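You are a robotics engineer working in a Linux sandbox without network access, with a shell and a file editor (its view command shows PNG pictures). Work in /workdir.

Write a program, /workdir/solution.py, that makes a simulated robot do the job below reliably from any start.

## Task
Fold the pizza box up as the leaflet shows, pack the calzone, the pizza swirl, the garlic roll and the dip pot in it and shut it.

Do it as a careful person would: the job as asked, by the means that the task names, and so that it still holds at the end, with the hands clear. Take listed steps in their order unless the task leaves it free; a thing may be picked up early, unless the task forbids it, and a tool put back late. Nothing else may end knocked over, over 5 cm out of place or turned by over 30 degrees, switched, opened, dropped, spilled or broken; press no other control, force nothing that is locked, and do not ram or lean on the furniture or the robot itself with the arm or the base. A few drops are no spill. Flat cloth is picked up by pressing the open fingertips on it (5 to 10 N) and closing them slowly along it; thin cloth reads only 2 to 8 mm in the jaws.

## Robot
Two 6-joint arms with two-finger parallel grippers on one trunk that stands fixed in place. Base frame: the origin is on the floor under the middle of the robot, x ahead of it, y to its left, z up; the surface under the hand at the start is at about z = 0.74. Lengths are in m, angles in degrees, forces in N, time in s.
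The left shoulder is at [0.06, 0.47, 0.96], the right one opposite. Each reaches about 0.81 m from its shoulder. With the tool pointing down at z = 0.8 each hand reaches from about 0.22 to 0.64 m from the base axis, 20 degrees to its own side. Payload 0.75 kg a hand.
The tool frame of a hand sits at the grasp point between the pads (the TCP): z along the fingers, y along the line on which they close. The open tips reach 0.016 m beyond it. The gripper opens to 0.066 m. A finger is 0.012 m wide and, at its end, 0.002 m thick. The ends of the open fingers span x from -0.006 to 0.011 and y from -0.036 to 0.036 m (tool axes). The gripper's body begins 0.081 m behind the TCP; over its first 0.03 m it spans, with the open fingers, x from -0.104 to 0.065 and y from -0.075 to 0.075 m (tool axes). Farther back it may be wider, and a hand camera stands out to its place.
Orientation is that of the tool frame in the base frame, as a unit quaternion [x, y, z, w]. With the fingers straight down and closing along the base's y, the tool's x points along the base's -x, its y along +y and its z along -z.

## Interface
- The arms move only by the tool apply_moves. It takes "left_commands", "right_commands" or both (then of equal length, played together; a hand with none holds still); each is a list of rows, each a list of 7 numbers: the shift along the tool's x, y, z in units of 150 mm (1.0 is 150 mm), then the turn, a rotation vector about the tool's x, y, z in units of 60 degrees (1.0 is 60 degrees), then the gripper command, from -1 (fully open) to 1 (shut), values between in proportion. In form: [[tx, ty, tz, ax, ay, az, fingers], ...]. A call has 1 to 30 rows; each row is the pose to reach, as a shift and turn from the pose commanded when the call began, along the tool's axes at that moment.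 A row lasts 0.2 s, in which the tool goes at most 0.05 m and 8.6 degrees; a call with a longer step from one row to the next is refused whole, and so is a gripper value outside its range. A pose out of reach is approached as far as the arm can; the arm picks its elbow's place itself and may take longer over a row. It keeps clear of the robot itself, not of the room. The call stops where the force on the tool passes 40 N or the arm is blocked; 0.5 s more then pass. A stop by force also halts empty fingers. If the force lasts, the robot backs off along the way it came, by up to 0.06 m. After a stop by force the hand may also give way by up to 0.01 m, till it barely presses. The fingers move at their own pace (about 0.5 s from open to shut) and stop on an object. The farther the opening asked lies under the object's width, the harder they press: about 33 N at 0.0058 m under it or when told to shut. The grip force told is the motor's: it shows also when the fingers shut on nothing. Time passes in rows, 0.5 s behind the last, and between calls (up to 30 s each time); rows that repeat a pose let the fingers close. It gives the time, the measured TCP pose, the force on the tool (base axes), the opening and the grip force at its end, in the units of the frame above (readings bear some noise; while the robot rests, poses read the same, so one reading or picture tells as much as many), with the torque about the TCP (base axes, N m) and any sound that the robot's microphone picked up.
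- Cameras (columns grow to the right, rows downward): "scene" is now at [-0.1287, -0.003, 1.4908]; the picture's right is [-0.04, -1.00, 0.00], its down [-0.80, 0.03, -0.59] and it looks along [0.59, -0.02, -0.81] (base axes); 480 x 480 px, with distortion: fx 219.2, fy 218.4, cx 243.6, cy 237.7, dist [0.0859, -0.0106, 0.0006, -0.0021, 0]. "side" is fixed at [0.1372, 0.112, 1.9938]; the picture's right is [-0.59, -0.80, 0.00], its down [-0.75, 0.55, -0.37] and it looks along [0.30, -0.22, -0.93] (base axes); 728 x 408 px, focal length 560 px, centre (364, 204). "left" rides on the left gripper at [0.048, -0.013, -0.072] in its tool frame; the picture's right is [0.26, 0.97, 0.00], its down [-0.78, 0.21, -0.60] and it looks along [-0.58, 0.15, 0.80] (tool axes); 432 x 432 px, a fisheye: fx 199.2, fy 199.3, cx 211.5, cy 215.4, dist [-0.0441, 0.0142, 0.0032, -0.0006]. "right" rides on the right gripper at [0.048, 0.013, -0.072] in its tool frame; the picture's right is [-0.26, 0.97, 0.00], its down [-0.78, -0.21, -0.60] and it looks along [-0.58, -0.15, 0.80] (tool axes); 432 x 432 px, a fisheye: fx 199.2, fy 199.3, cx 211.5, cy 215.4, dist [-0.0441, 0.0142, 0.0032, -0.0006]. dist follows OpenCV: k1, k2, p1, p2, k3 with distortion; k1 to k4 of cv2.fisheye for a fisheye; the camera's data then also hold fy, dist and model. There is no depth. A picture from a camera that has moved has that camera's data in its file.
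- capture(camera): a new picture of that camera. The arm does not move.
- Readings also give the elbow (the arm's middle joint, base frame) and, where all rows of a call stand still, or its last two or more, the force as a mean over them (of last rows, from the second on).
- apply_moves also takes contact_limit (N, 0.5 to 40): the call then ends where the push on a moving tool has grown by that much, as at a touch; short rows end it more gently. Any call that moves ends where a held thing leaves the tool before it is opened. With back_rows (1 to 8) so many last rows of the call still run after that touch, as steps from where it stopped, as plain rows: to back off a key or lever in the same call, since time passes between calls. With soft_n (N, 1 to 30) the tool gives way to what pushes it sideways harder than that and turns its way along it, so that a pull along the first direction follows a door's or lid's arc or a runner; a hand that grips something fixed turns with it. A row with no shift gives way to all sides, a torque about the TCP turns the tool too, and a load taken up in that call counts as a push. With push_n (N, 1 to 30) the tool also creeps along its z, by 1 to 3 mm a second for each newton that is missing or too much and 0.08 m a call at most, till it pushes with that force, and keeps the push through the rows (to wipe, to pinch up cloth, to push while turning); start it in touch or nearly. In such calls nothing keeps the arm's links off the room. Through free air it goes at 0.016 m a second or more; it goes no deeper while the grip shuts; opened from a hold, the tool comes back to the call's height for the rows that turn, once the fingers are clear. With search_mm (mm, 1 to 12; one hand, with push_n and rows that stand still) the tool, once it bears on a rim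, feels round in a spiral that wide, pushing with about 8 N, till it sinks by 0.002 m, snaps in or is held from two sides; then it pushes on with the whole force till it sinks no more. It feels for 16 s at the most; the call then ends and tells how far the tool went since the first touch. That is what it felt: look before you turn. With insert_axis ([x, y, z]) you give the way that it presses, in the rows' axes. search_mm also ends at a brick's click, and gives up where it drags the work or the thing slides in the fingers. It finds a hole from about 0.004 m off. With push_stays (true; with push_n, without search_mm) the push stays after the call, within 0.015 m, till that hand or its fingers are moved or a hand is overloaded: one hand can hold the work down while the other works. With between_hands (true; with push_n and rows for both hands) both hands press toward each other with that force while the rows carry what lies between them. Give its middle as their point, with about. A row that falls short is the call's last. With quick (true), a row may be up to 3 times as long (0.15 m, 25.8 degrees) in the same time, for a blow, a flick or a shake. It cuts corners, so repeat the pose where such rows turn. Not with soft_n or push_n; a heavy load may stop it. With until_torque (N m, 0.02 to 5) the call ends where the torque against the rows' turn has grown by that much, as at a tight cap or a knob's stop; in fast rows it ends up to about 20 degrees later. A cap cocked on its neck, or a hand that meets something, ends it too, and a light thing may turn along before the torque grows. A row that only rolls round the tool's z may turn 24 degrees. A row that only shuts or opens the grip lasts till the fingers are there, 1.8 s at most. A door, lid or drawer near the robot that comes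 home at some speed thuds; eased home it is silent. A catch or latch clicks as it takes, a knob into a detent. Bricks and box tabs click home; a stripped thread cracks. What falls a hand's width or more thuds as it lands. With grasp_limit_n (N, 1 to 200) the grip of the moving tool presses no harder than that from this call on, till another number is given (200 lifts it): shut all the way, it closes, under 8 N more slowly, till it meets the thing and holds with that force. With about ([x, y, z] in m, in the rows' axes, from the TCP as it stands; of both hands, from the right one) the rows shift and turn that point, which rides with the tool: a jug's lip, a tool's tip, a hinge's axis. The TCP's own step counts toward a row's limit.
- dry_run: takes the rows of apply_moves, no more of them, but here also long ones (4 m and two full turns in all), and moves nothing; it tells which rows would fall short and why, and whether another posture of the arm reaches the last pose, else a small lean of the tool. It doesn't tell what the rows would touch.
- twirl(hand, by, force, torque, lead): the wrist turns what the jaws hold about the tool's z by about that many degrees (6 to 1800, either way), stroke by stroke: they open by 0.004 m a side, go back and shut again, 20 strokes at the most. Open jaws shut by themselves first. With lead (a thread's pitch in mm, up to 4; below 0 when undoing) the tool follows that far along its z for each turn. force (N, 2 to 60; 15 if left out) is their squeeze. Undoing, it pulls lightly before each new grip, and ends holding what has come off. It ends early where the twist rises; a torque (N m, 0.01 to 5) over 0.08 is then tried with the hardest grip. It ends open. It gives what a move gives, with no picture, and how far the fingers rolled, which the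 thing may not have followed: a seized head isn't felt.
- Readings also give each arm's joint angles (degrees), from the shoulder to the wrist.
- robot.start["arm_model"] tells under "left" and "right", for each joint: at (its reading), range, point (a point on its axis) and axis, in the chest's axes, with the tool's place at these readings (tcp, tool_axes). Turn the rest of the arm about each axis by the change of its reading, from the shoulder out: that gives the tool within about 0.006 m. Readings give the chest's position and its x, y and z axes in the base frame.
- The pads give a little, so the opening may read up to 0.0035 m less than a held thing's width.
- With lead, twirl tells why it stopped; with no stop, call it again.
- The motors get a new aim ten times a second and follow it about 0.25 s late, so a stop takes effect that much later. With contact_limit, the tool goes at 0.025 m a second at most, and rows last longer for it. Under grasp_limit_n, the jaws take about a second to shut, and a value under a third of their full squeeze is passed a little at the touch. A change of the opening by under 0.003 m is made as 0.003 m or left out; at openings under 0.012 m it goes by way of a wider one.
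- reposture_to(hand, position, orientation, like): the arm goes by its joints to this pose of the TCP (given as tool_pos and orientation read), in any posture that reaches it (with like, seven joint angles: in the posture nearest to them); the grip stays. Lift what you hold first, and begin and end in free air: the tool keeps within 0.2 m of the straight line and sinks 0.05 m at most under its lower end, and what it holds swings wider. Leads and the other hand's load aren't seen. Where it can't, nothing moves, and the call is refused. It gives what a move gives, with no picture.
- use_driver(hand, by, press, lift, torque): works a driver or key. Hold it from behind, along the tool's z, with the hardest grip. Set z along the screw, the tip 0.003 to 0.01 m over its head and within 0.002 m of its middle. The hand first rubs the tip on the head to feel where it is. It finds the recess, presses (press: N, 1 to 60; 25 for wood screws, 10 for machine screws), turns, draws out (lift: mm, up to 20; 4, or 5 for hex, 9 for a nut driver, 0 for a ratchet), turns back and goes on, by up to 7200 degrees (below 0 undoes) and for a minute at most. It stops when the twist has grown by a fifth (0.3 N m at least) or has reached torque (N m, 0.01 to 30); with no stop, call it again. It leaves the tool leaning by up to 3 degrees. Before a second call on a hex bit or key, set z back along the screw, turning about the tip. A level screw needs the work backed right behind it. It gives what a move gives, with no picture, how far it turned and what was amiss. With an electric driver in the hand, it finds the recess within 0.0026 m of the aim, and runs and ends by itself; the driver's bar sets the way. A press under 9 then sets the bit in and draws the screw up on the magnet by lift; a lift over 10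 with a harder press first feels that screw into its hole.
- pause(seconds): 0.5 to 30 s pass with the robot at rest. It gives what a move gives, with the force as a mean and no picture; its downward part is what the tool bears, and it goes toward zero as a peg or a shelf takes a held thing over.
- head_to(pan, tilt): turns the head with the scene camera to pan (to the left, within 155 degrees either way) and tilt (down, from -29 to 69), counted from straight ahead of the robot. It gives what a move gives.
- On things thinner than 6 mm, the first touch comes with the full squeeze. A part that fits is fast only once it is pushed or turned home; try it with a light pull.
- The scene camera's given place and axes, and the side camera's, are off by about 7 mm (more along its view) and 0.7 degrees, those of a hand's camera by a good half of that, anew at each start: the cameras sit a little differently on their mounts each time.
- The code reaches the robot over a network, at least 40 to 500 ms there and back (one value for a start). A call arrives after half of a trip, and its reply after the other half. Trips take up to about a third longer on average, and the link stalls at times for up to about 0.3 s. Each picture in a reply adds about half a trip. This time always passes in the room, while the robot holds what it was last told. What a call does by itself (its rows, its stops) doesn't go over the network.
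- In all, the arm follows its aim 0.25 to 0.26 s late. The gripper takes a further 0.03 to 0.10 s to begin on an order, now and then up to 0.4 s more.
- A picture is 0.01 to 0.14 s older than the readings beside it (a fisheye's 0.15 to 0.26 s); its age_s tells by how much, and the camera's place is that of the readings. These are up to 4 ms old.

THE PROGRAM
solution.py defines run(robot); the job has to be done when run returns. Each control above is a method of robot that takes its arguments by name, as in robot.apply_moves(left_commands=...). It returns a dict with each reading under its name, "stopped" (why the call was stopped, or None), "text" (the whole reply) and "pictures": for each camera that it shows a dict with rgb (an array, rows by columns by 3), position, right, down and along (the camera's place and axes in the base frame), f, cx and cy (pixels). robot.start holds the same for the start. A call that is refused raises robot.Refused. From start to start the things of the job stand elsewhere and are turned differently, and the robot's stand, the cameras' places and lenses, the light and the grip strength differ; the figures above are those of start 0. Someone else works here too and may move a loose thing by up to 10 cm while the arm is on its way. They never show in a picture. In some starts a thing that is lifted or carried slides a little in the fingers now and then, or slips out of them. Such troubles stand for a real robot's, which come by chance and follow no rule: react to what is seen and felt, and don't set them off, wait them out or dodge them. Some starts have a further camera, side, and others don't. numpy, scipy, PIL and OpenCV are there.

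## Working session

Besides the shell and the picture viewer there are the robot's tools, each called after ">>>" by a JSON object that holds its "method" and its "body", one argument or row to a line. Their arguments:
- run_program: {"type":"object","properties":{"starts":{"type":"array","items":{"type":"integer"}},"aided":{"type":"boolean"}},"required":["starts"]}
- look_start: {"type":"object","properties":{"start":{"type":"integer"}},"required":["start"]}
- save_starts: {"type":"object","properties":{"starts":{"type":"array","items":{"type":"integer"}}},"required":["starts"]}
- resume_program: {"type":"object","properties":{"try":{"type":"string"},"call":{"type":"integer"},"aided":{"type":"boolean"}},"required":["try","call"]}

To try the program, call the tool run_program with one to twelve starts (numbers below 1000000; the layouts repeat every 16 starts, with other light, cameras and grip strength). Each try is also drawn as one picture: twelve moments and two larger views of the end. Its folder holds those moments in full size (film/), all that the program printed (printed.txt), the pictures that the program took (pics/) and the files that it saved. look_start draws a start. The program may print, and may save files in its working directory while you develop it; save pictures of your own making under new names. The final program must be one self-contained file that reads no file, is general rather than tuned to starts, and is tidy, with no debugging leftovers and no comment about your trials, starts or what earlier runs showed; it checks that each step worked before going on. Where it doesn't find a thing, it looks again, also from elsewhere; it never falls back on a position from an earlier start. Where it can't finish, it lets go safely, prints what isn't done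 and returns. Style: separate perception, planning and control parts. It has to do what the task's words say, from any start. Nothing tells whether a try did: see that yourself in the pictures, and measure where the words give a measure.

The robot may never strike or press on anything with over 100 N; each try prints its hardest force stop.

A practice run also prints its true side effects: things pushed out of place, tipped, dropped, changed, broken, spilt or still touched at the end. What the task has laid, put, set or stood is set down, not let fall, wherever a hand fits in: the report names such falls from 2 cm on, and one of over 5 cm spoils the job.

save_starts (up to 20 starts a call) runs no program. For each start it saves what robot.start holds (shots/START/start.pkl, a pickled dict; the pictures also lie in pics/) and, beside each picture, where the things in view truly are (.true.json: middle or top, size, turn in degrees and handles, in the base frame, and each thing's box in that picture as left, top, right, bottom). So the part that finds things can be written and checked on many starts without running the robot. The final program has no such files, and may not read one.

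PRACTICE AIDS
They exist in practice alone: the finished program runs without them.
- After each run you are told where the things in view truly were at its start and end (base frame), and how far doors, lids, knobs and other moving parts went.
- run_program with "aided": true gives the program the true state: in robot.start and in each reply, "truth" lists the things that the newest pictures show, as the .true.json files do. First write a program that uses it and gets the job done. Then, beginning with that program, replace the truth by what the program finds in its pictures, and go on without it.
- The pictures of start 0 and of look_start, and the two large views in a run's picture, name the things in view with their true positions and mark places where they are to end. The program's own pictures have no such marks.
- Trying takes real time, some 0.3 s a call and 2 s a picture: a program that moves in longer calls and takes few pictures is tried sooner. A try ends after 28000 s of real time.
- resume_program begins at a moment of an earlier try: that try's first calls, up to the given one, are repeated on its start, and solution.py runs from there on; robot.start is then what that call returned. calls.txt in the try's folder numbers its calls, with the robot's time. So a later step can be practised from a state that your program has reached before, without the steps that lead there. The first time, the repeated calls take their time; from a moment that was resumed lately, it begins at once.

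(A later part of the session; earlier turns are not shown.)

>>> {"method": "run_program", "body": {
  "starts": [74,79,81,83,84,86,87,89,90,91],
  "aided": true
}}

```text
start 74: the program ran to its end; ended at 2528 s after 1385 calls; force stops 1, the hardest at 40 N; side effects: calzone broken; picture: runs/085_start74/film.png
truly, at the start (base frame, m): pizza box middle [0.366, -0.258, 0.741], turned -176.0 degrees; calzone middle [0.264, 0.057, 0.762], turned -87.0 degrees; pizza box inside top [0.366, -0.259, 0.743], turned -176.0 degrees; pizza swirl middle [0.344, 0.053, 0.76], turned -53.0 degrees; garlic roll middle [0.424, 0.05, 0.762], turned -93.0 degrees; dip pot middle [0.501, 0.046, 0.762], turned -83.0 degrees; pizza box front wall middle [0.359, -0.137, 0.741], turned to -0.0 degrees (shut 90.0, open 0.0); pizza box right side middle [0.251, -0.265, 0.741], turned to 0.0 degrees (shut 90.0, open 0.0); pizza box wall top middle [0.357, -0.11, 0.741], turned to -0.0 degrees (shut 90.0, open 0.0); pizza box left side middle [0.482, -0.25, 0.741], turned to 0.0 degrees (shut 90.0, open 0.0); pizza box right front ear middle [0.243, -0.143, 0.741], turned to -0.0 degrees (shut 90.0, open 0.0); pizza box back wall middle [0.374, -0.378, 0.741], turned to -0.0 degrees (shut 90.0, open 0.0); pizza box inner wall middle [0.355, -0.083, 0.741], turned to 0.0 degrees (shut 90.0, open 0.0); cooling board middle [0.384, 0.052, 0.745], turned -93.0 degrees; pizza box left front ear middle [0.474, -0.128, 0.741], turned to -0.0 degrees (shut 90.0, open 0.0); pizza box right back ear middle [0.258, -0.385, 0.741], turned to 0.0 degrees (shut 90.0, open 0.0)
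truly, at the end (base frame, m): pizza box middle [0.34, -0.107, 0.741], turned 167.0 degrees; calzone middle [0.302, -0.067, 0.753], turned -108.0 degrees; pizza box inside top [0.339, -0.109, 0.743], turned 167.0 degrees; pizza swirl middle [0.374, -0.064, 0.753], turned -102.0 degrees; garlic roll middle [0.365, -0.163, 0.755], turned -143.0 degrees; dip pot middle [0.3, -0.153, 0.755], turned -131.0 degrees; folded class t-shirt middle [0.376, 0.273, 0.791], turned -90.0 degrees; folded class t-shirt middle [0.378, 0.28, 0.771], turned -89.0 degrees; folded class t-shirt middle [0.366, 0.274, 0.75], turned -91.0 degrees; pizza box leaflet middle [0.615, -0.323, 0.873], turned -85.0 degrees; pizza box left back ear middle [0.381, -0.213, 0.765], turned to 89.8 degrees (shut 90.0, open 0.0); pizza box back wall middle [0.318, -0.202, 0.766], turned to 87.4 degrees (shut 90.0, open 0.0); pizza box right back ear middle [0.256, -0.184, 0.765], turned to 89.9 degrees (shut 90.0, open 0.0); pizza box lid middle [0.338, -0.114, 0.788], turned to 93.5 degrees (shut 90.0, open 0.0)
truly, parts that move: pizza box front wall turns from 90 (shut) to 0 (open) degrees: -0 at the start, -0.3 to 90 on the way, 89.4 at the end; pizza box right side turns from 90 (shut) to 0 (open) degrees: 0 at the start, 0 to 156.3 on the way, 91.5 at the end; pizza box wall top turns from 90 (shut) to 0 (open) degrees: -0 at the start, -0.1 to 98.4 on the way, 80.8 at the end; pizza box left side turns from 90 (shut) to 0 (open) degrees: 0 at the start, 0 to 146.2 on the way, 90.5 at the end; pizza box right front ear turns from 90 (shut) to 0 (open) degrees: -0 at the start, -129.1 to 1 on the way, -77 at the end; pizza box back wall turns from 90 (shut) to 0 (open) degrees: -0 at the start,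 -0.8 to 90.5 on the way, 87.4 at the end; pizza box inner wall turns from 90 (shut) to 0 (open) degrees: 0 at the start, 0 to 109.4 on the way, 98.2 at the end; pizza box left front ear turns from 90 (shut) to 0 (open) degrees: -0 at the start, -23.7 to 163 on the way, 89.6 at the end
FAIL turn in the near front ear 397 the right arm fell short move
LOST 1081
FAIL pack the dip pot 1249 the right arm stopped in row 6 (right hand): the force on the tool pas station
1385 t2528 END shut the lid  | FW=89 nS=92 WT=81 fS=90 nFE=-77 BW=87 IW=98 fFE=90 nBE=90 LID=94 nW=90 FL=86 fW=89 fBE=90 box 340 -107 741 yaw -13 tilt 0
wall 1866

start 79: the program ran to its end; ended at 2499 s after 1174 calls; force stops 0; side effects: none; picture: runs/085_start79/film.png
truly, at the start (base frame, m): pizza box middle [0.323, -0.243, 0.741], turned -180.0 degrees; calzone middle [0.253, 0.069, 0.762], turned -89.0 degrees; pizza box inside top [0.323, -0.244, 0.743], turned -180.0 degrees; pizza swirl middle [0.333, 0.062, 0.76], turned -55.0 degrees; garlic roll middle [0.412, 0.056, 0.762], turned -95.0 degrees; dip pot middle [0.49, 0.05, 0.762], turned -85.0 degrees; pizza box left side middle [0.438, -0.242, 0.741], turned to 0.0 degrees (shut 90.0, open 0.0); pizza box leaflet middle [0.636, -0.286, 0.873], turned -105.0 degrees; folded class t-shirt middle [0.376, 0.273, 0.791], turned -90.0 degrees; cooling board middle [0.372, 0.059, 0.745], turned -95.0 degrees; pizza box left back ear middle [0.438, -0.363, 0.741], turned to 0.0 degrees (shut 90.0, open 0.0); pizza box left front ear middle [0.438, -0.12, 0.741], turned to -0.0 degrees (shut 90.0, open 0.0); folded class t-shirt middle [0.378, 0.28, 0.771], turned -89.0 degrees; folded class t-shirt middle [0.366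, 0.274, 0.75], turned -91.0 degrees; pizza box back wall middle [0.323, -0.364, 0.741], turned to -0.0 degrees (shut 90.0, open 0.0); pizza box front wall middle [0.322, -0.122, 0.741], turned to -0.0 degrees (shut 90.0, open 0.0)
truly, at the end (base frame, m): pizza box middle [0.313, -0.113, 0.741], turned -176.0 degrees; calzone middle [0.27, -0.087, 0.755], turned -74.0 degrees; pizza box inside top [0.313, -0.115, 0.743], turned -176.0 degrees; pizza swirl middle [0.346, -0.071, 0.753], turned -74.0 degrees; garlic roll middle [0.351, -0.142, 0.755], turned -115.0 degrees; dip pot middle [0.286, -0.164, 0.755], turned -110.0 degrees; folded class t-shirt middle [0.376, 0.273, 0.791], turned -90.0 degrees; folded class t-shirt middle [0.378, 0.28, 0.771], turned -89.0 degrees; folded class t-shirt middle [0.366, 0.274, 0.75], turned -91.0 degrees; pizza box back wall middle [0.32, -0.21, 0.766], turned to 88.1 degrees (shut 90.0, open 0.0); pizza box left back ear middle [0.384, -0.201, 0.766], turned to 90.3 degrees (shut 90.0, open 0.0); pizza box leaflet middle [0.636, -0.286, 0.873], turned -105.0 degrees
truly, parts that move: pizza box left side turns from 90 (shut) to 0 (open) degrees: 0 at the start, 0 to 145.8 on the way, 89.2 at the end; pizza box left back ear turns from 90 (shut) to 0 (open) degrees: 0 at the start, -22.9 to 162.6 on the way, 90.3 at the end; pizza box left front ear turns from 90 (shut) to 0 (open) degrees: -0 at the start, -22.5 to 162.8 on the way, 89.6 at the end; pizza box back wall turns from 90 (shut) to 0 (open) degrees: -0 at the start, -1.1 to 90.5 on the way, 88.1 at the end; pizza box front wall turns from 90 (shut) to 0 (open) degrees: -0 at the start, -4.4 to 90.9 on the way, 89.4 at the end; pizza box wall top turns from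 90 (shut) to 0 (open) degrees: -0 at the start, -0.1 to 98.3 on the way, 84 at the end; pizza box inner wall turns from 90 (shut) to 0 (open) degrees: 0 at the start, 0 to 105.2 on the way, 95.1 at the end; pizza box right side turns from 90 (shut) to 0 (open) degrees: 0 at the start, 0 to 146 on the way, 89.2 at the end
1174 t2498 END shut the lid  | fS=89 fBE=90 fFE=90 BW=88 FW=89 WT=84 IW=95 nS=89 LID=92 fW=89 FL=88 nW=90 nBE=90 nFE=90 box 313 -113 741 yaw 4 tilt 0
wall 1766

start 81: the program ran to its end; ended at 2034 s after 1191 calls; force stops 0; side effects: none; picture: runs/085_start81/film.png
truly, at the start (base frame, m): pizza box middle [0.437, -0.193, 0.741], turned 173.0 degrees; calzone middle [0.312, 0.108, 0.762], turned -78.0 degrees; pizza box inside top [0.437, -0.194, 0.743], turned 173.0 degrees; pizza swirl middle [0.392, 0.116, 0.76], turned -44.0 degrees; garlic roll middle [0.472, 0.125, 0.762], turned -84.0 degrees; dip pot middle [0.549, 0.134, 0.762], turned -74.0 degrees; folded class t-shirt middle [0.426, 0.323, 0.791], turned -90.0 degrees; pizza box right front ear middle [0.338, -0.057, 0.741], turned to -0.0 degrees (shut 90.0, open 0.0); folded class t-shirt middle [0.428, 0.33, 0.771], turned -89.0 degrees; pizza box right side middle [0.322, -0.179, 0.741], turned to 0.0 degrees (shut 90.0, open 0.0); folded class t-shirt middle [0.416, 0.324, 0.75], turned -91.0 degrees; pizza box front wall middle [0.452, -0.073, 0.741], turned to -0.0 degrees (shut 90.0, open 0.0); cooling board middle [0.432, 0.121, 0.745], turned -84.0 degrees; pizza box wall top middle [0.455, -0.046, 0.741], turned to -0.0 degrees (shut 90.0, open 0.0); pizza box inner wall middle [0.459, -0.019, 0.741], turned to 0.0 degrees (shut 90.0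, open 0.0); pizza box right back ear middle [0.308, -0.298, 0.741], turned to 0.0 degrees (shut 90.0, open 0.0)
truly, at the end (base frame, m): pizza box middle [0.352, -0.072, 0.741], turned -170.0 degrees; calzone middle [0.312, -0.055, 0.755], turned -71.0 degrees; pizza box inside top [0.352, -0.074, 0.743], turned -170.0 degrees; pizza swirl middle [0.382, -0.028, 0.753], turned -68.0 degrees; dip pot middle [0.331, -0.125, 0.755], turned -105.0 degrees; folded class t-shirt middle [0.426, 0.323, 0.791], turned -90.0 degrees; folded class t-shirt middle [0.428, 0.33, 0.771], turned -89.0 degrees; folded class t-shirt middle [0.416, 0.324, 0.75], turned -91.0 degrees; pizza box right back ear middle [0.304, -0.175, 0.766], turned to 89.4 degrees (shut 90.0, open 0.0); pizza box back wall middle [0.368, -0.168, 0.766], turned to 87.5 degrees (shut 90.0, open 0.0); pizza box left back ear middle [0.431, -0.153, 0.766], turned to 89.4 degrees (shut 90.0, open 0.0)
truly, parts that move: pizza box right front ear turns from 90 (shut) to 0 (open) degrees: -0 at the start, -71 to 162.8 on the way, 89.6 at the end; pizza box right side turns from 90 (shut) to 0 (open) degrees: 0 at the start, 0 to 160 on the way, 89.3 at the end; pizza box front wall turns from 90 (shut) to 0 (open) degrees: -0 at the start, -3.2 to 90.8 on the way, 89.4 at the end; pizza box wall top turns from 90 (shut) to 0 (open) degrees: -0 at the start, -0.1 to 98.3 on the way, 82.4 at the end; pizza box inner wall turns from 90 (shut) to 0 (open) degrees: 0 at the start, 0 to 109.6 on the way, 96.7 at the end; pizza box right back ear turns from 90 (shut) to 0 (open) degrees: 0 at the start, -71.4 to 165.2 on the way, 89.4 at the end; pizza box back wall turns from 90 (shut) to 0 (open) degrees: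 -0 at the start, -1.1 to 90.5 on the way, 87.5 at the end; pizza box left front ear turns from 90 (shut) to 0 (open) degrees: -0 at the start, -27.8 to 162.5 on the way, 89.6 at the end
1191 t2034 END shut the lid  | nFE=90 nS=89 FW=89 WT=82 IW=97 nBE=89 BW=88 fFE=90 nW=90 FL=87 LID=93 fW=91 fBE=89 fS=90 box 352 -72 741 yaw 10 tilt 0
wall 1451

start 83: the program ran to its end; ended at 2391 s after 1227 calls; force stops 0; side effects: none; picture: runs/085_start83/film.png
truly, at the start (base frame, m): pizza box middle [0.374, -0.164, 0.741], turned 170.0 degrees; calzone middle [0.332, 0.126, 0.762], turned -81.0 degrees; pizza box inside top [0.374, -0.166, 0.743], turned 170.0 degrees; pizza swirl middle [0.412, 0.13, 0.76], turned -47.0 degrees; garlic roll middle [0.492, 0.135, 0.762], turned -87.0 degrees; dip pot middle [0.57, 0.139, 0.762], turned -77.0 degrees; pizza box right side middle [0.26, -0.144, 0.741], turned to 0.0 degrees (shut 90.0, open 0.0); pizza box front wall middle [0.395, -0.045, 0.741], turned to -0.0 degrees (shut 90.0, open 0.0); pizza box right front ear middle [0.281, -0.024, 0.741], turned to -0.0 degrees (shut 90.0, open 0.0); pizza box wall top middle [0.399, -0.018, 0.741], turned to -0.0 degrees (shut 90.0, open 0.0); pizza box inner wall middle [0.404, 0.009, 0.741], turned to 0.0 degrees (shut 90.0, open 0.0); pizza box back wall middle [0.353, -0.283, 0.741], turned to -0.0 degrees (shut 90.0, open 0.0); pizza box left side middle [0.488, -0.184, 0.741], turned to 0.0 degrees (shut 90.0, open 0.0); pizza box right back ear middle [0.24, -0.263, 0.741], turned to 0.0 degrees (shut 90.0, open 0.0); pizza box left front ear middle [0.509, -0.063, 0.741], turned to -0.0 degrees (shut 90.0, open 0.0); pizza box left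 back ear middle [0.467, -0.302, 0.741], turned to 0.0 degrees (shut 90.0, open 0.0)
truly, at the end (base frame, m): pizza box middle [0.341, -0.08, 0.741], turned -174.0 degrees; calzone middle [0.299, -0.058, 0.755], turned -71.0 degrees; pizza box inside top [0.341, -0.082, 0.743], turned -174.0 degrees; pizza swirl middle [0.372, -0.037, 0.753], turned -77.0 degrees; garlic roll middle [0.383, -0.105, 0.755], turned -118.0 degrees; dip pot middle [0.318, -0.132, 0.755], turned -112.0 degrees; folded class t-shirt middle [0.426, 0.323, 0.791], turned -90.0 degrees; folded class t-shirt middle [0.428, 0.33, 0.771], turned -89.0 degrees; folded class t-shirt middle [0.416, 0.324, 0.75], turned -91.0 degrees; pizza box right back ear middle [0.287, -0.18, 0.766], turned to 89.7 degrees (shut 90.0, open 0.0); pizza box back wall middle [0.352, -0.177, 0.766], turned to 87.4 degrees (shut 90.0, open 0.0); pizza box left back ear middle [0.416, -0.165, 0.766], turned to 89.4 degrees (shut 90.0, open 0.0)
truly, parts that move: pizza box right side turns from 90 (shut) to 0 (open) degrees: 0 at the start, 0 to 149.1 on the way, 89.3 at the end; pizza box front wall turns from 90 (shut) to 0 (open) degrees: -0 at the start, -2.9 to 90.6 on the way, 89.5 at the end; pizza box right front ear turns from 90 (shut) to 0 (open) degrees: -0 at the start, -32.1 to 161.4 on the way, 89.6 at the end; pizza box wall top turns from 90 (shut) to 0 (open) degrees: -0 at the start, -0.1 to 98.1 on the way, 80.7 at the end; pizza box inner wall turns from 90 (shut) to 0 (open) degrees: 0 at the start, 0 to 109.8 on the way, 98.4 at the end; pizza box back wall turns from 90 (shut) to 0 (open) degrees: -0 at the start, -1.3 to 90.5 on the way, 87.4 at the end; pizza box left side turns from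 90 (shut) to 0 (open) degrees: 0 at the start, 0 to 147.9 on the way, 89.5 at the end; pizza box right back ear turns from 90 (shut) to 0 (open) degrees: 0 at the start, -32.8 to 165.3 on the way, 89.7 at the end
1227 t2391 END shut the lid  | nS=89 FW=90 nFE=90 WT=81 IW=98 BW=87 fS=90 nBE=90 fFE=90 fBE=89 FL=87 LID=93 fW=90 nW=89 box 341 -80 741 yaw 6 tilt 0
wall 1692

start 84: the program ran to its end; ended at 2174 s after 1181 calls; force stops 0; side effects: none; picture: runs/085_start84/film.png
truly, at the start (base frame, m): pizza box middle [0.343, -0.15, 0.741], turned 168.0 degrees; calzone middle [0.36, 0.154, 0.762], turned -87.0 degrees; pizza box inside top [0.342, -0.152, 0.743], turned 168.0 degrees; pizza swirl middle [0.44, 0.15, 0.76], turned -53.0 degrees; garlic roll middle [0.52, 0.145, 0.762], turned -93.0 degrees; dip pot middle [0.597, 0.141, 0.762], turned -83.0 degrees; pizza box front wall middle [0.368, -0.032, 0.741], turned to -0.0 degrees (shut 90.0, open 0.0); pizza box right side middle [0.23, -0.126, 0.741], turned to 0.0 degrees (shut 90.0, open 0.0); pizza box wall top middle [0.374, -0.006, 0.741], turned to -0.0 degrees (shut 90.0, open 0.0); pizza box right front ear middle [0.256, -0.006, 0.741], turned to -0.0 degrees (shut 90.0, open 0.0); pizza box left side middle [0.456, -0.175, 0.741], turned to 0.0 degrees (shut 90.0, open 0.0); pizza box back wall middle [0.317, -0.268, 0.741], turned to -0.0 degrees (shut 90.0, open 0.0); pizza box inner wall middle [0.38, 0.021, 0.741], turned to 0.0 degrees (shut 90.0, open 0.0); pizza box left front ear middle [0.482, -0.055, 0.741], turned to -0.0 degrees (shut 90.0, open 0.0); pizza box right back ear middle [0.204, -0.243, 0.741], turned to 0.0 degrees (shut 90.0, open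 0.0); cooling board middle [0.48, 0.147, 0.745], turned -93.0 degrees
truly, at the end (base frame, m): pizza box middle [0.349, -0.065, 0.741], turned -174.0 degrees; calzone middle [0.311, -0.039, 0.755], turned -82.0 degrees; pizza box inside top [0.349, -0.066, 0.743], turned -174.0 degrees; pizza swirl middle [0.381, -0.019, 0.753], turned -87.0 degrees; garlic roll middle [0.388, -0.093, 0.755], turned -128.0 degrees; dip pot middle [0.323, -0.114, 0.755], turned -120.0 degrees; folded class t-shirt middle [0.426, 0.373, 0.791], turned -90.0 degrees; folded class t-shirt middle [0.428, 0.38, 0.771], turned -89.0 degrees; folded class t-shirt middle [0.416, 0.374, 0.75], turned -91.0 degrees; pizza box right back ear middle [0.294, -0.164, 0.766], turned to 90.3 degrees (shut 90.0, open 0.0); pizza box back wall middle [0.359, -0.162, 0.766], turned to 87.7 degrees (shut 90.0, open 0.0); pizza box left back ear middle [0.423, -0.151, 0.766], turned to 90.1 degrees (shut 90.0, open 0.0)
truly, parts that move: pizza box front wall turns from 90 (shut) to 0 (open) degrees: -0 at the start, -0.9 to 90.6 on the way, 89.5 at the end; pizza box right side turns from 90 (shut) to 0 (open) degrees: 0 at the start, 0 to 157.6 on the way, 89.3 at the end; pizza box wall top turns from 90 (shut) to 0 (open) degrees: -0 at the start, -0.1 to 98.2 on the way, 81.7 at the end; pizza box right front ear turns from 90 (shut) to 0 (open) degrees: -0 at the start, -63.5 to 161.4 on the way, 89.6 at the end; pizza box left side turns from 90 (shut) to 0 (open) degrees: 0 at the start, 0 to 148.1 on the way, 89.4 at the end; pizza box back wall turns from 90 (shut) to 0 (open) degrees: -0 at the start, -0.9 to 90.5 on the way, 87.7 at the end; pizza box inner wall turns from 90 (shut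) to 0 (open) degrees: 0 at the start, 0 to 109.3 on the way, 97.4 at the end; pizza box left front ear turns from 90 (shut) to 0 (open) degrees: -0 at the start, -27.9 to 161.6 on the way, 89.6 at the end
1181 t2174 END shut the lid  | FW=90 nS=89 WT=82 nFE=90 fS=89 BW=88 IW=97 fFE=90 nBE=90 FL=87 fW=90 LID=93 nW=90 fBE=90 box 349 -65 741 yaw 6 tilt 0
wall 1543

start 86: the program ran to its end; ended at 2136 s after 1227 calls; force stops 0; side effects: none; picture: runs/085_start86/film.png
truly, at the start (base frame, m): pizza box middle [0.443, -0.167, 0.741], turned 169.0 degrees; calzone middle [0.344, 0.174, 0.762], turned -82.0 degrees; pizza box inside top [0.442, -0.169, 0.743], turned 169.0 degrees; pizza swirl middle [0.424, 0.176, 0.76], turned -48.0 degrees; garlic roll middle [0.504, 0.179, 0.762], turned -88.0 degrees; dip pot middle [0.582, 0.182, 0.762], turned -78.0 degrees; pizza box right side middle [0.329, -0.144, 0.741], turned to 0.0 degrees (shut 90.0, open 0.0); pizza box right front ear middle [0.353, -0.024, 0.741], turned to -0.0 degrees (shut 90.0, open 0.0); pizza box right back ear middle [0.306, -0.262, 0.741], turned to 0.0 degrees (shut 90.0, open 0.0); pizza box front wall middle [0.466, -0.049, 0.741], turned to -0.0 degrees (shut 90.0, open 0.0); pizza box wall top middle [0.472, -0.022, 0.741], turned to -0.0 degrees (shut 90.0, open 0.0); pizza box back wall middle [0.419, -0.285, 0.741], turned to -0.0 degrees (shut 90.0, open 0.0); pizza box inner wall middle [0.477, 0.005, 0.741], turned to 0.0 degrees (shut 90.0, open 0.0); cooling board middle [0.464, 0.178, 0.745], turned -88.0 degrees; folded class t-shirt middle [0.526, 0.373, 0.791], turned -90.0 degrees; pizza box left side middle [0.556, -0.19, 0.741], turned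 to 0.0 degrees (shut 90.0, open 0.0)
truly, at the end (base frame, m): pizza box middle [0.379, -0.047, 0.741], turned -175.0 degrees; calzone middle [0.337, -0.023, 0.755], turned -82.0 degrees; pizza box inside top [0.379, -0.049, 0.743], turned -175.0 degrees; pizza swirl middle [0.41, -0.003, 0.753], turned -83.0 degrees; garlic roll middle [0.417, -0.075, 0.755], turned -139.0 degrees; dip pot middle [0.352, -0.098, 0.755], turned -118.0 degrees; folded class t-shirt middle [0.526, 0.373, 0.791], turned -90.0 degrees; folded class t-shirt middle [0.528, 0.38, 0.771], turned -89.0 degrees; folded class t-shirt middle [0.516, 0.374, 0.75], turned -91.0 degrees; cooling board middle [0.464, 0.178, 0.745], turned -88.0 degrees; pizza box right back ear middle [0.323, -0.146, 0.766], turned to 89.4 degrees (shut 90.0, open 0.0); pizza box back wall middle [0.387, -0.144, 0.766], turned to 87.4 degrees (shut 90.0, open 0.0)
truly, parts that move: pizza box right side turns from 90 (shut) to 0 (open) degrees: 0 at the start, 0 to 156.5 on the way, 89.4 at the end; pizza box right front ear turns from 90 (shut) to 0 (open) degrees: -0 at the start, -61 to 161.2 on the way, 89.6 at the end; pizza box right back ear turns from 90 (shut) to 0 (open) degrees: 0 at the start, -61.5 to 160.2 on the way, 89.4 at the end; pizza box front wall turns from 90 (shut) to 0 (open) degrees: -0 at the start, -0.6 to 90.8 on the way, 89.5 at the end; pizza box wall top turns from 90 (shut) to 0 (open) degrees: -0 at the start, -0.1 to 98.2 on the way, 81.5 at the end; pizza box back wall turns from 90 (shut) to 0 (open) degrees: -0 at the start, -1 to 90.5 on the way, 87.4 at the end; pizza box inner wall turns from 90 (shut) to 0 (open) degrees: 0 at the start, 0 to 109.6 on the way, 97.6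 at the end; pizza box left side turns from 90 (shut) to 0 (open) degrees: 0 at the start, 0 to 152.2 on the way, 90 at the end
1227 t2136 END shut the lid  | nS=89 nFE=90 nBE=89 FW=90 WT=82 BW=87 IW=98 fS=90 FL=87 LID=93 nW=90 fW=91 fBE=89 fFE=90 box 379 -47 741 yaw 5 tilt 0
wall 1561

start 87: the program ran to its end; ended at 2395 s after 1245 calls; force stops 3, the hardest at 44 N; side effects: none; picture: runs/085_start87/film.png
truly, at the start (base frame, m): pizza box middle [0.42, -0.207, 0.741], turned 151.0 degrees; calzone middle [0.326, 0.101, 0.762], turned -80.0 degrees; pizza box inside top [0.419, -0.208, 0.743], turned 151.0 degrees; pizza swirl middle [0.406, 0.107, 0.76], turned -46.0 degrees; garlic roll middle [0.486, 0.113, 0.762], turned -86.0 degrees; dip pot middle [0.564, 0.119, 0.762], turned -76.0 degrees; pizza box right side middle [0.318, -0.152, 0.741], turned to 0.0 degrees (shut 90.0, open 0.0); pizza box right front ear middle [0.377, -0.044, 0.741], turned to -0.0 degrees (shut 90.0, open 0.0); cooling board middle [0.446, 0.11, 0.745], turned -86.0 degrees; pizza box right back ear middle [0.261, -0.257, 0.741], turned to 0.0 degrees (shut 90.0, open 0.0); pizza box front wall middle [0.477, -0.101, 0.741], turned to -0.0 degrees (shut 90.0, open 0.0); pizza box wall top middle [0.491, -0.077, 0.741], turned to -0.0 degrees (shut 90.0, open 0.0); folded class t-shirt middle [0.476, 0.323, 0.791], turned -90.0 degrees; pizza box inner wall middle [0.503, -0.053, 0.741], turned to 0.0 degrees (shut 90.0, open 0.0); pizza box back wall middle [0.362, -0.313, 0.741], turned to -0.0 degrees (shut 90.0, open 0.0); folded class t-shirt middle [0.478, 0.33, 0.771], turned -89.0 degrees
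truly, at the end (base frame, m): pizza box middle [0.344, -0.09, 0.741], turned -170.0 degrees; calzone middle [0.302, -0.076, 0.755], turned -75.0 degrees; pizza box inside top [0.344, -0.092, 0.743], turned -170.0 degrees; pizza swirl middle [0.374, -0.048, 0.753], turned -69.0 degrees; garlic roll middle [0.387, -0.115, 0.755], turned -110.0 degrees; dip pot middle [0.322, -0.144, 0.755], turned -105.0 degrees; folded class t-shirt middle [0.476, 0.323, 0.791], turned -90.0 degrees; folded class t-shirt middle [0.478, 0.33, 0.771], turned -89.0 degrees; folded class t-shirt middle [0.466, 0.324, 0.75], turned -91.0 degrees; pizza box right back ear middle [0.297, -0.193, 0.766], turned to 91.3 degrees (shut 90.0, open 0.0); pizza box back wall middle [0.362, -0.186, 0.766], turned to 88.4 degrees (shut 90.0, open 0.0); pizza box left back ear middle [0.424, -0.17, 0.765], turned to 90.0 degrees (shut 90.0, open 0.0)
truly, parts that move: pizza box right side turns from 90 (shut) to 0 (open) degrees: 0 at the start, 0 to 152.8 on the way, 89.3 at the end; pizza box right front ear turns from 90 (shut) to 0 (open) degrees: -0 at the start, -48.5 to 162 on the way, 89.6 at the end; pizza box right back ear turns from 90 (shut) to 0 (open) degrees: 0 at the start, -49 to 165.6 on the way, 91.3 at the end; pizza box front wall turns from 90 (shut) to 0 (open) degrees: -0 at the start, -2.8 to 90.6 on the way, 89.5 at the end; pizza box wall top turns from 90 (shut) to 0 (open) degrees: -0 at the start, -0.1 to 98.1 on the way, 80.6 at the end; pizza box inner wall turns from 90 (shut) to 0 (open) degrees: 0 at the start, 0 to 109.2 on the way, 98.5 at the end; pizza box back wall turns from 90 (shut) to 0 (open) degrees: -0 at the start, -0.9 to 90.5 on the way, 88.4 at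 the end; pizza box left lid wing turns from 90 (shut) to 0 (open) degrees: 0 at the start, 0 to 154.9 on the way, 90.3 at the end
FAIL fold the near wing 746 the right arm stopped in row 2 (right hand): the force on the tool pas lever
1245 t2394 END shut the lid  | nS=89 nFE=90 nBE=91 FW=90 WT=81 IW=98 BW=88 fW=90 LID=92 FL=87 nW=88 fBE=90 fFE=90 fS=90 box 344 -90 741 yaw 10 tilt 0
wall 1667

start 89: the program ran to its end; ended at 2260 s after 1227 calls; force stops 0; side effects: none; picture: runs/085_start89/film.png
truly, at the start (base frame, m): pizza box middle [0.403, -0.21, 0.741], turned 172.0 degrees; calzone middle [0.349, 0.12, 0.762], turned -84.0 degrees; pizza box inside top [0.403, -0.211, 0.743], turned 172.0 degrees; pizza swirl middle [0.429, 0.12, 0.76], turned -50.0 degrees; garlic roll middle [0.509, 0.121, 0.762], turned -90.0 degrees; dip pot middle [0.587, 0.122, 0.762], turned -80.0 degrees; folded class t-shirt middle [0.426, 0.323, 0.791], turned -90.0 degrees; pizza box right front ear middle [0.307, -0.072, 0.741], turned to -0.0 degrees (shut 90.0, open 0.0); cooling board middle [0.469, 0.121, 0.745], turned -90.0 degrees; folded class t-shirt middle [0.428, 0.33, 0.771], turned -89.0 degrees; pizza box right side middle [0.289, -0.193, 0.741], turned to 0.0 degrees (shut 90.0, open 0.0); pizza box front wall middle [0.421, -0.09, 0.741], turned to -0.0 degrees (shut 90.0, open 0.0); folded class t-shirt middle [0.416, 0.324, 0.75], turned -91.0 degrees; pizza box wall top middle [0.425, -0.063, 0.741], turned to -0.0 degrees (shut 90.0, open 0.0); pizza box inner wall middle [0.429, -0.036, 0.741], turned to 0.0 degrees (shut 90.0, open 0.0); pizza box right back ear middle [0.272, -0.312, 0.741], turned to 0.0 degrees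 (shut 90.0, open 0.0)
truly, at the end (base frame, m): pizza box middle [0.339, -0.08, 0.741], turned -176.0 degrees; calzone middle [0.296, -0.054, 0.755], turned -76.0 degrees; pizza box inside top [0.34, -0.082, 0.743], turned -176.0 degrees; garlic roll middle [0.377, -0.109, 0.755], turned -120.0 degrees; dip pot middle [0.312, -0.133, 0.755], turned -116.0 degrees; folded class t-shirt middle [0.426, 0.323, 0.791], turned -90.0 degrees; folded class t-shirt middle [0.428, 0.33, 0.771], turned -89.0 degrees; folded class t-shirt middle [0.416, 0.324, 0.75], turned -91.0 degrees; pizza box back wall middle [0.347, -0.177, 0.766], turned to 88.6 degrees (shut 90.0, open 0.0); pizza box right back ear middle [0.282, -0.177, 0.766], turned to 90.8 degrees (shut 90.0, open 0.0); pizza box left back ear middle [0.411, -0.168, 0.766], turned to 91.0 degrees (shut 90.0, open 0.0)
truly, parts that move: pizza box right front ear turns from 90 (shut) to 0 (open) degrees: -0 at the start, -63.3 to 162.5 on the way, 89.6 at the end; pizza box right side turns from 90 (shut) to 0 (open) degrees: 0 at the start, 0 to 157.7 on the way, 89.1 at the end; pizza box front wall turns from 90 (shut) to 0 (open) degrees: -0 at the start, -3.3 to 90.7 on the way, 89.5 at the end; pizza box wall top turns from 90 (shut) to 0 (open) degrees: -0 at the start, -0.1 to 98.3 on the way, 81.4 at the end; pizza box inner wall turns from 90 (shut) to 0 (open) degrees: 0 at the start, 0 to 109.6 on the way, 97.6 at the end; pizza box right back ear turns from 90 (shut) to 0 (open) degrees: 0 at the start, -63.8 to 163.9 on the way, 90.8 at the end; pizza box back wall turns from 90 (shut) to 0 (open) degrees: -0 at the start, -0.8 to 90.6 on the way, 88.6 at the end; pizza box left front ear turns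 from 90 (shut) to 0 (open) degrees: -0 at the start, -24.5 to 161.2 on the way, 89.6 at the end
1227 t2260 END shut the lid  | nFE=90 nS=89 FW=90 WT=81 IW=98 nBE=91 BW=89 fFE=90 LID=91 FL=89 nW=89 fW=89 fBE=91 fS=89 box 339 -80 741 yaw 4 tilt 0
wall 1574

start 90: the program ran to its end; ended at 545 s after 319 calls; force stops 0; side effects: none; picture: runs/085_start90/film.png
truly, at the start (base frame, m): pizza box middle [0.366, -0.258, 0.741], turned -176.0 degrees; calzone middle [0.264, 0.057, 0.762], turned -87.0 degrees; pizza box inside top [0.366, -0.259, 0.743], turned -176.0 degrees; pizza swirl middle [0.344, 0.053, 0.76], turned -53.0 degrees; garlic roll middle [0.424, 0.05, 0.762], turned -93.0 degrees; dip pot middle [0.501, 0.046, 0.762], turned -83.0 degrees; cooling board middle [0.384, 0.052, 0.745], turned -93.0 degrees; pizza box front wall middle [0.359, -0.137, 0.741], turned to -0.0 degrees (shut 90.0, open 0.0); pizza box inner wall middle [0.355, -0.083, 0.741], turned to 0.0 degrees (shut 90.0, open 0.0); pizza box wall top middle [0.357, -0.11, 0.741], turned to -0.0 degrees (shut 90.0, open 0.0); pizza box right side middle [0.251, -0.265, 0.741], turned to 0.0 degrees (shut 90.0, open 0.0); pizza box left side middle [0.482, -0.25, 0.741], turned to 0.0 degrees (shut 90.0, open 0.0); pizza box right front ear middle [0.243, -0.143, 0.741], turned to -0.0 degrees (shut 90.0, open 0.0); pizza box left front ear middle [0.474, -0.128, 0.741], turned to -0.0 degrees (shut 90.0, open 0.0); pizza box back wall middle [0.374, -0.378, 0.741], turned to -0.0 degrees (shut 90.0, open 0.0); folded class t-shirt middle [0.376, 0.273, 0.791], turned -90.0 degrees
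truly, at the end (base frame, m): pizza box middle [0.349, -0.381, 0.741], turned 175.0 degrees; calzone middle [0.264, 0.057, 0.762], turned -87.0 degrees; pizza box inside top [0.349, -0.383, 0.743], turned 175.0 degrees; pizza swirl middle [0.344, 0.053, 0.76], turned -53.0 degrees; garlic roll middle [0.424, 0.05, 0.762], turned -93.0 degrees; dip pot middle [0.501, 0.046, 0.762], turned -83.0 degrees; pizza box left back ear middle [0.437, -0.509, 0.765], turned to -13.4 degrees (shut 90.0, open 0.0); pizza box back wall middle [0.339, -0.502, 0.742], turned to 0.1 degrees (shut 90.0, open 0.0); pizza box left side middle [0.441, -0.39, 0.766], turned to 88.0 degrees (shut 90.0, open 0.0); pizza box right back ear middle [0.224, -0.491, 0.742], turned to 0.2 degrees (shut 90.0, open 0.0); pizza box lid middle [0.328, -0.617, 0.742], turned to -0.2 degrees (shut 90.0, open 0.0); folded class t-shirt middle [0.376, 0.273, 0.791], turned -90.0 degrees; pizza box right side middle [0.234, -0.371, 0.742], turned to 0.2 degrees (shut 90.0, open 0.0); pizza box right lid wing middle [0.222, -0.61, 0.742], turned to 0.0 degrees (shut 90.0, open 0.0); folded class t-shirt middle [0.378, 0.28, 0.771], turned -89.0 degrees; pizza box left lid wing middle [0.433, -0.629, 0.742], turned to 0.1 degrees (shut 90.0, open 0.0)
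truly, parts that move: pizza box front wall turns from 90 (shut) to 0 (open) degrees: -0 at the start, -0 to 0.7 on the way, 0.1 at the end; pizza box inner wall turns from 90 (shut) to 0 (open) degrees: 0 at the start, 0 to 0 on the way, -0 at the end; pizza box wall top turns from 90 (shut) to 0 (open) degrees: -0 at the start, -0 to -0 on the way, -0 at the end; pizza box right side turns from 90 (shut) to 0 (open) degrees: 0 at the start, 0 to 0.2 on the way, 0.2 at the end; pizza box left side turns from 90 (shut) to 0 (open) degrees: 0 at the start, 0 to 148 on the way, 88 at the end; pizza box right front ear turns from 90 (shut) to 0 (open) degrees: -0 at the start, -0 to 0.7 on the way, 0.3 at the end; pizza box left front ear turns from 90 (shut) to 0 (open) degrees: -0 at the start, -27.8 to -0 on the way, -13.3 at the end; pizza box back wall turns from 90 (shut) to 0 (open) degrees: -0 at the start, -0.9 to 0.2 on the way, 0.1 at the end
FAIL fold up the near side 287 the right arm fell short lever
FAIL fold up the near side 301 the right arm fell short lever
FAIL fold up the near side 315 the right arm fell short lever
319 t545 END fold up the near side  | fS=88 fFE=-13 fBE=-13 box 349 -381 741 yaw -5 tilt 0
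wall 330

start 91: the program ran to its end; ended at 2310 s after 1286 calls; force stops 0; side effects: none; picture: runs/085_start91/film.png
truly, at the start (base frame, m): pizza box middle [0.296, -0.194, 0.741], turned -160.0 degrees; calzone middle [0.294, 0.088, 0.762], turned -91.0 degrees; pizza box inside top [0.297, -0.196, 0.743], turned -160.0 degrees; pizza swirl middle [0.373, 0.078, 0.76], turned -57.0 degrees; garlic roll middle [0.452, 0.068, 0.762], turned -97.0 degrees; dip pot middle [0.53, 0.057, 0.762], turned -87.0 degrees; cooling board middle [0.413, 0.073, 0.745], turned -97.0 degrees; folded class t-shirt middle [0.376, 0.273, 0.791], turned -90.0 degrees; folded class t-shirt middle [0.378, 0.28, 0.771], turned -89.0 degrees; pizza box left front ear middle [0.364, -0.04, 0.741], turned to -0.0 degrees (shut 90.0, open 0.0); pizza box left side middle [0.405, -0.155, 0.741], turned to 0.0 degrees (shut 90.0, open 0.0); pizza box back wall middle [0.337, -0.308, 0.741], turned to -0.0 degrees (shut 90.0, open 0.0); pizza box left back ear middle [0.445, -0.268, 0.741], turned to 0.0 degrees (shut 90.0, open 0.0); folded class t-shirt middle [0.366, 0.274, 0.75], turned -91.0 degrees; pizza box inner wall middle [0.237, -0.03, 0.741], turned to 0.0 degrees (shut 90.0, open 0.0); pizza box wall top middle [0.246, -0.055, 0.741], turned to -0.0 degrees (shut 90.0, open 0.0)
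truly, at the end (base frame, m): pizza box middle [0.323, -0.105, 0.741], turned -176.0 degrees; calzone middle [0.286, -0.079, 0.755], turned -78.0 degrees; pizza box inside top [0.323, -0.107, 0.743], turned -176.0 degrees; pizza swirl middle [0.357, -0.064, 0.753], turned -82.0 degrees; garlic roll middle [0.362, -0.132, 0.755], turned -122.0 degrees; dip pot middle [0.297, -0.155, 0.755], turned -117.0 degrees; folded class t-shirt middle [0.376, 0.273, 0.791], turned -90.0 degrees; folded class t-shirt middle [0.378, 0.28, 0.771], turned -89.0 degrees; folded class t-shirt middle [0.366, 0.274, 0.75], turned -91.0 degrees; pizza box back wall middle [0.329, -0.202, 0.766], turned to 87.8 degrees (shut 90.0, open 0.0); pizza box right back ear middle [0.264, -0.202, 0.766], turned to 90.5 degrees (shut 90.0, open 0.0); pizza box left back ear middle [0.393, -0.194, 0.766], turned to 90.0 degrees (shut 90.0, open 0.0); pizza box leaflet middle [0.654, -0.308, 0.873], turned -77.0 degrees
truly, parts that move: pizza box left front ear turns from 90 (shut) to 0 (open) degrees: -0 at the start, -31.2 to 162.5 on the way, 89.6 at the end; pizza box left side turns from 90 (shut) to 0 (open) degrees: 0 at the start, 0 to 148.9 on the way, 89.6 at the end; pizza box back wall turns from 90 (shut) to 0 (open) degrees: -0 at the start, -1.1 to 90.5 on the way, 87.8 at the end; pizza box left back ear turns from 90 (shut) to 0 (open) degrees: 0 at the start, -31.9 to 165.7 on the way, 90 at the end; pizza box inner wall turns from 90 (shut) to 0 (open) degrees: 0 at the start, 0 to 109.4 on the way, 98.4 at the end; pizza box wall top turns from 90 (shut) to 0 (open) degrees: -0 at the start, -0.1 to 98.2 on the way, 80.6 at the end; pizza box right side turns from 90 (shut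) to 0 (open) degrees: 0 at the start, -0.2 to 160 on the way, 89.2 at the end; pizza box front wall turns from 90 (shut) to 0 (open) degrees: -0 at the start, -1.4 to 90.7 on the way, 89.5 at the end
1286 t2310 END shut the lid  | fFE=90 fS=90 BW=88 fBE=90 IW=98 WT=81 nS=89 FW=90 nBE=90 nW=89 LID=92 FL=88 fW=90 nFE=90 box 323 -105 741 yaw 4 tilt 0
wall 1610
```

```bash
cd /workdir; for s in 90 74; do grep "lever from\|FAIL\|station\|STOP\|BAD\|done\|TEXT\|ready" runs/085_start$s/detail.txt | cut -c1-150; echo; done; grep -h ready runs/085*/detail.txt | awk '{print $4,$(NF-2),$NF}' | sort | uniq -c | tr '\n' ';'
```

```text
68 t107 done survey the table
69 t107 station Prise [ 365.4 -262.6    2.9] -> [ 293.  -286.     2.9]
82 t133 station Prise [ 309.4 -278.6    5.5] -> [ 293.  -286.     5.5]
121 t180 lever from 96 fS 0>32>10 d -1 -1 0
127 t194 station Lever [ 293.8 -284.6    7. ] -> [ 313. -394.    7.]
161 t244 lever from 140 fS 10>49>24 d -6 2 -1
192 t295 lever from 171 fS 24>67>36 d -5 2 -2
218 t342 lever from 202 fS 36>104>55 d -4 1 0
247 t426 done fold up the far side
247 t426 station Prise [ 305.3 -372.9   -4.7] -> [ 347.  -387.    -4.7]
262 TEXT right hand out of reach, approached as far as the arm can: row 5 (row 5: the arm would meet the robot's body; 
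263 TEXT right hand out of reach, approached as far as the arm can: row 1 (row 1: the arm would meet the robot's body; 
264 TEXT right hand out of reach, approached as far as the arm can: row 1 (row 1: the arm would meet the robot's body; 
266 TEXT right hand out of reach, approached as far as the arm can: row 2 (row 2: the arm would meet the robot's body; 
267 TEXT right hand out of reach, approached as far as the arm can: row 1 (row 1: the arm would meet the robot's body; 
276 t466 lever from 261 nS 0>0>0 d 0 0 0
287 TEXT right hand out of reach, approached as far as the arm can: row 4 (row 4: the arm would meet the robot's body; 
287 t486 lever from 286 nS 0>0>0 d 0 0 0
287 t486 FAIL fold up the near side the right arm fell short ['fold_up', 'prise', 'lever'] fS=88 fFE=-13 fBE=-13 box 349 -381 741 yaw -5 tilt 0
301 TEXT right hand out of reach, approached as far as the arm can: row 4 (row 4: the arm would meet the robot's body; 
301 t512 lever from 300 nS 0>0>0 d 0 0 0
301 t512 FAIL fold up the near side the right arm fell short ['fold_up', 'prise', 'lever'] fS=88 fFE=-13 fBE=-13 box 349 -381 741 yaw -5 tilt 0
315 TEXT right hand out of reach, approached as far as the arm can: row 4 (row 4: the arm would meet the robot's body; 
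315 t537 lever from 314 nS 0>0>0 d 0 0 0
315 t537 FAIL fold up the near side the right arm fell short ['fold_up', 'prise', 'lever'] fS=88 fFE=-13 fBE=-13 box 349 -381 741 yaw -5 tilt 0

69 t128 done survey the table
70 t128 station Prise [ 365.5 -262.4    2.8] -> [ 313.  -233.     2.8]
111 t193 lever from 84 fS 0>42>19 d 0 0 1
140 t242 lever from 120 fS 19>59>31 d -10 2 -2
169 t291 lever from 149 fS 31>113>64 d -2 1 -0
198 t377 done fold up the far side
198 t377 station Prise [ 320.6 -295.2   10.1] -> [ 380.  -353.    10.1]
239 t438 lever from 212 nS 0>40>18 d 0 0 -0
268 t486 lever from 248 nS 18>61>32 d 2 1 0
298 t536 lever from 277 nS 32>118>68 d -4 0 0
326 t621 done fold up the near side
326 t621 station Ear [ 373.4 -293.6    6.1] -> [ 340. -220.    6.]
370 t702 done turn in the near back ear
389 t742 done turn in the far back ear
397 TEXT right hand out of reach, approached as far as the arm can: row 1 (row 1: the arm would meet the robot's body; 
397 t756 FAIL turn in the near front ear the right arm fell short ['turn_ear', 'reach', 'move'] nS=91 fS=88 nFE=-30 fFE=-10 nBE=84 fBE=84 box 340 -216
411 t790 look 2 at [ 340.  -216.     6.9] moved [-0.5  4.   0.2] err [-0.5 -3.8 -0.7] nFE -30(+122) BAD
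424 t819 look 1 at [ 340.  -217.     6.9] moved [-0.6  3.4  0.7] err [ 1.1 -3.7 -0.6] nFE -30(+124) BAD
424 t819 done turn in the near front ear
424 t819 station Ear [ 341.1 -220.7    6.3] -> [ 313. -347.   -8.]
469 t905 done turn in the far front ear
470 t908 station Scoop [ 310.9 -350.4   -8.5] -> [ 347.  -247.    -8.5]
485 t936 station Scoop [ 345.7 -240.5   -6.8] -> [ 367. -253.    6.]
543 t1034 station RollOver [ 365.7 -256.5    6.7] -> [ 326. -167.    2.]
600 TEXT heard: click, click
604 t1135 done lock the front wall
604 t1135 station Prise [ 327.2 -169.6    2. ] -> [ 347. -394.   10.]
647 t1196 lever from 622 fW 0>45>18 d -6 2 -2
654 t1213 station Lever [ 343.1 -391.5    8. ] -> [ 327. -186.   -2.]
694 t1274 lever from 673 fW 18>66>36 d 2 2 -1
725 t1328 lever from 704 fW 36>121>70 d 1 0 0
754 t1406 done fold the far wing
754 t1406 station Prise [ 337.  -141.3   -2.1] -> [ 340. -334.   18.]
800 t1471 lever from 773 nW 1>50>24 d 1 -1 -0
829 t1520 lever from 809 nW 24>97>47 d 1 1 1
859 t1568 lever from 838 nW 47>122>70 d 1 -1 0
887 t1644 done fold the near wing
887 t1644 station Prise [ 367.6 -349.4   10.2] -> [ 354. -240.   10.]
933 t1711 lever from 905 FL 0>48>23 d -1 4 0
961 t1756 lever from 942 FL 23>97>49 d 0 2 0
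967 t1770 station LidLift [ 353.3 -236.     9.8] -> [ 320. -180.    0.]
1016 t1878 done raise the lid
1016 t1878 station Packing [ 320.4 -180.5   -2.1] -> [ 313. -120.    6.]
1020 t1888 look 1 at [ 319. -176.   -2.] moved [-1.4  4.5  0.1] err [ 0.9 -2.7 -0.4] BW 40(-16) LID 18(-3) FL 74(-0) BAD
1037 t1919 station Packing [ 326.8 -130.4   -0.7] -> [ 313. -120.    6.]
1072 t1987 ready calzone True off 6
1078 STOP stopped in row 5 (left hand): the held thing left the tool; the commanded pose is now the measured one
1101 t2047 ready calzone False off 4
1110 t2060 ready calzone True off 2
1127 t2088 done pack the calzone
1140 t2108 ready pizza swirl True off 8
1159 t2137 done pack the pizza swirl
1172 t2158 ready garlic roll True off 3
1191 t2188 done pack the garlic roll
1205 t2209 ready dip pot True off 6
1222 t2236 station Packing [ 313.7 -113.6   -6.9] -> [ 313. -120.    6.]
1241 t2272 look 1 at [ 310.  -100.    -7.8] moved [ -3.   20.  -13.8] err [-17.    3.1   5. ] BAD
1241 t2272 station Packing [293.  -96.9  -2.8] -> [ 313.  -106.    -2.8]
1249 STOP stopped in row 6 (right hand): the force on the tool passed its limit at 40 N (the readings are from after the
1249 t2290 FAIL pack the dip pot the right arm stopped in row 6 (right hand): the force on the tool passed its limit at 40 N (the readings are from af
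1252 t2298 station Packing [ 311.3 -103.1   -9. ] -> [ 333. -113.   -9.]
1267 t2326 station Packing [ 340.  -115.9   -9.8] -> [ 313. -120.    6.]
1288 t2364 station Packing [303.3 -84.4 -10.9] -> [ 333.  -120.   -10.9]
1304 t2398 station Packing [ 329.1 -113.2  -14.2] -> [ 340.  -120.   -14.2]
1322 t2432 done pack the dip pot
1385 t2528 look 1 at [ 340. -107.  -13.] moved [0.3 7.8 1.4] err [  0.7 -10.5  -0.8] BW 87(+8) LID 94(-7) FL 86(-30) BAD
1385 t2528 done shut the lid

      1 calzone False 4;      1 calzone True 0;      1 calzone True 2;      1 calzone True 3;      2 calzone True 4;      1 calzone True 5;      4 calzone True 6;      1 dip True 1;      2 dip True 3;      2 dip True 4;      1 dip True 5;      3 dip True 6;      1 garlic True 1;      2 garlic True 3;      1 garlic True 4;      3 garlic True 5;      2 garlic True 6;      1 pizza True 0;      1 pizza True 1;      1 pizza True 3;      2 pizza True 4;      1 pizza True 5;      2 pizza True 7;      1 pizza True 8;
```

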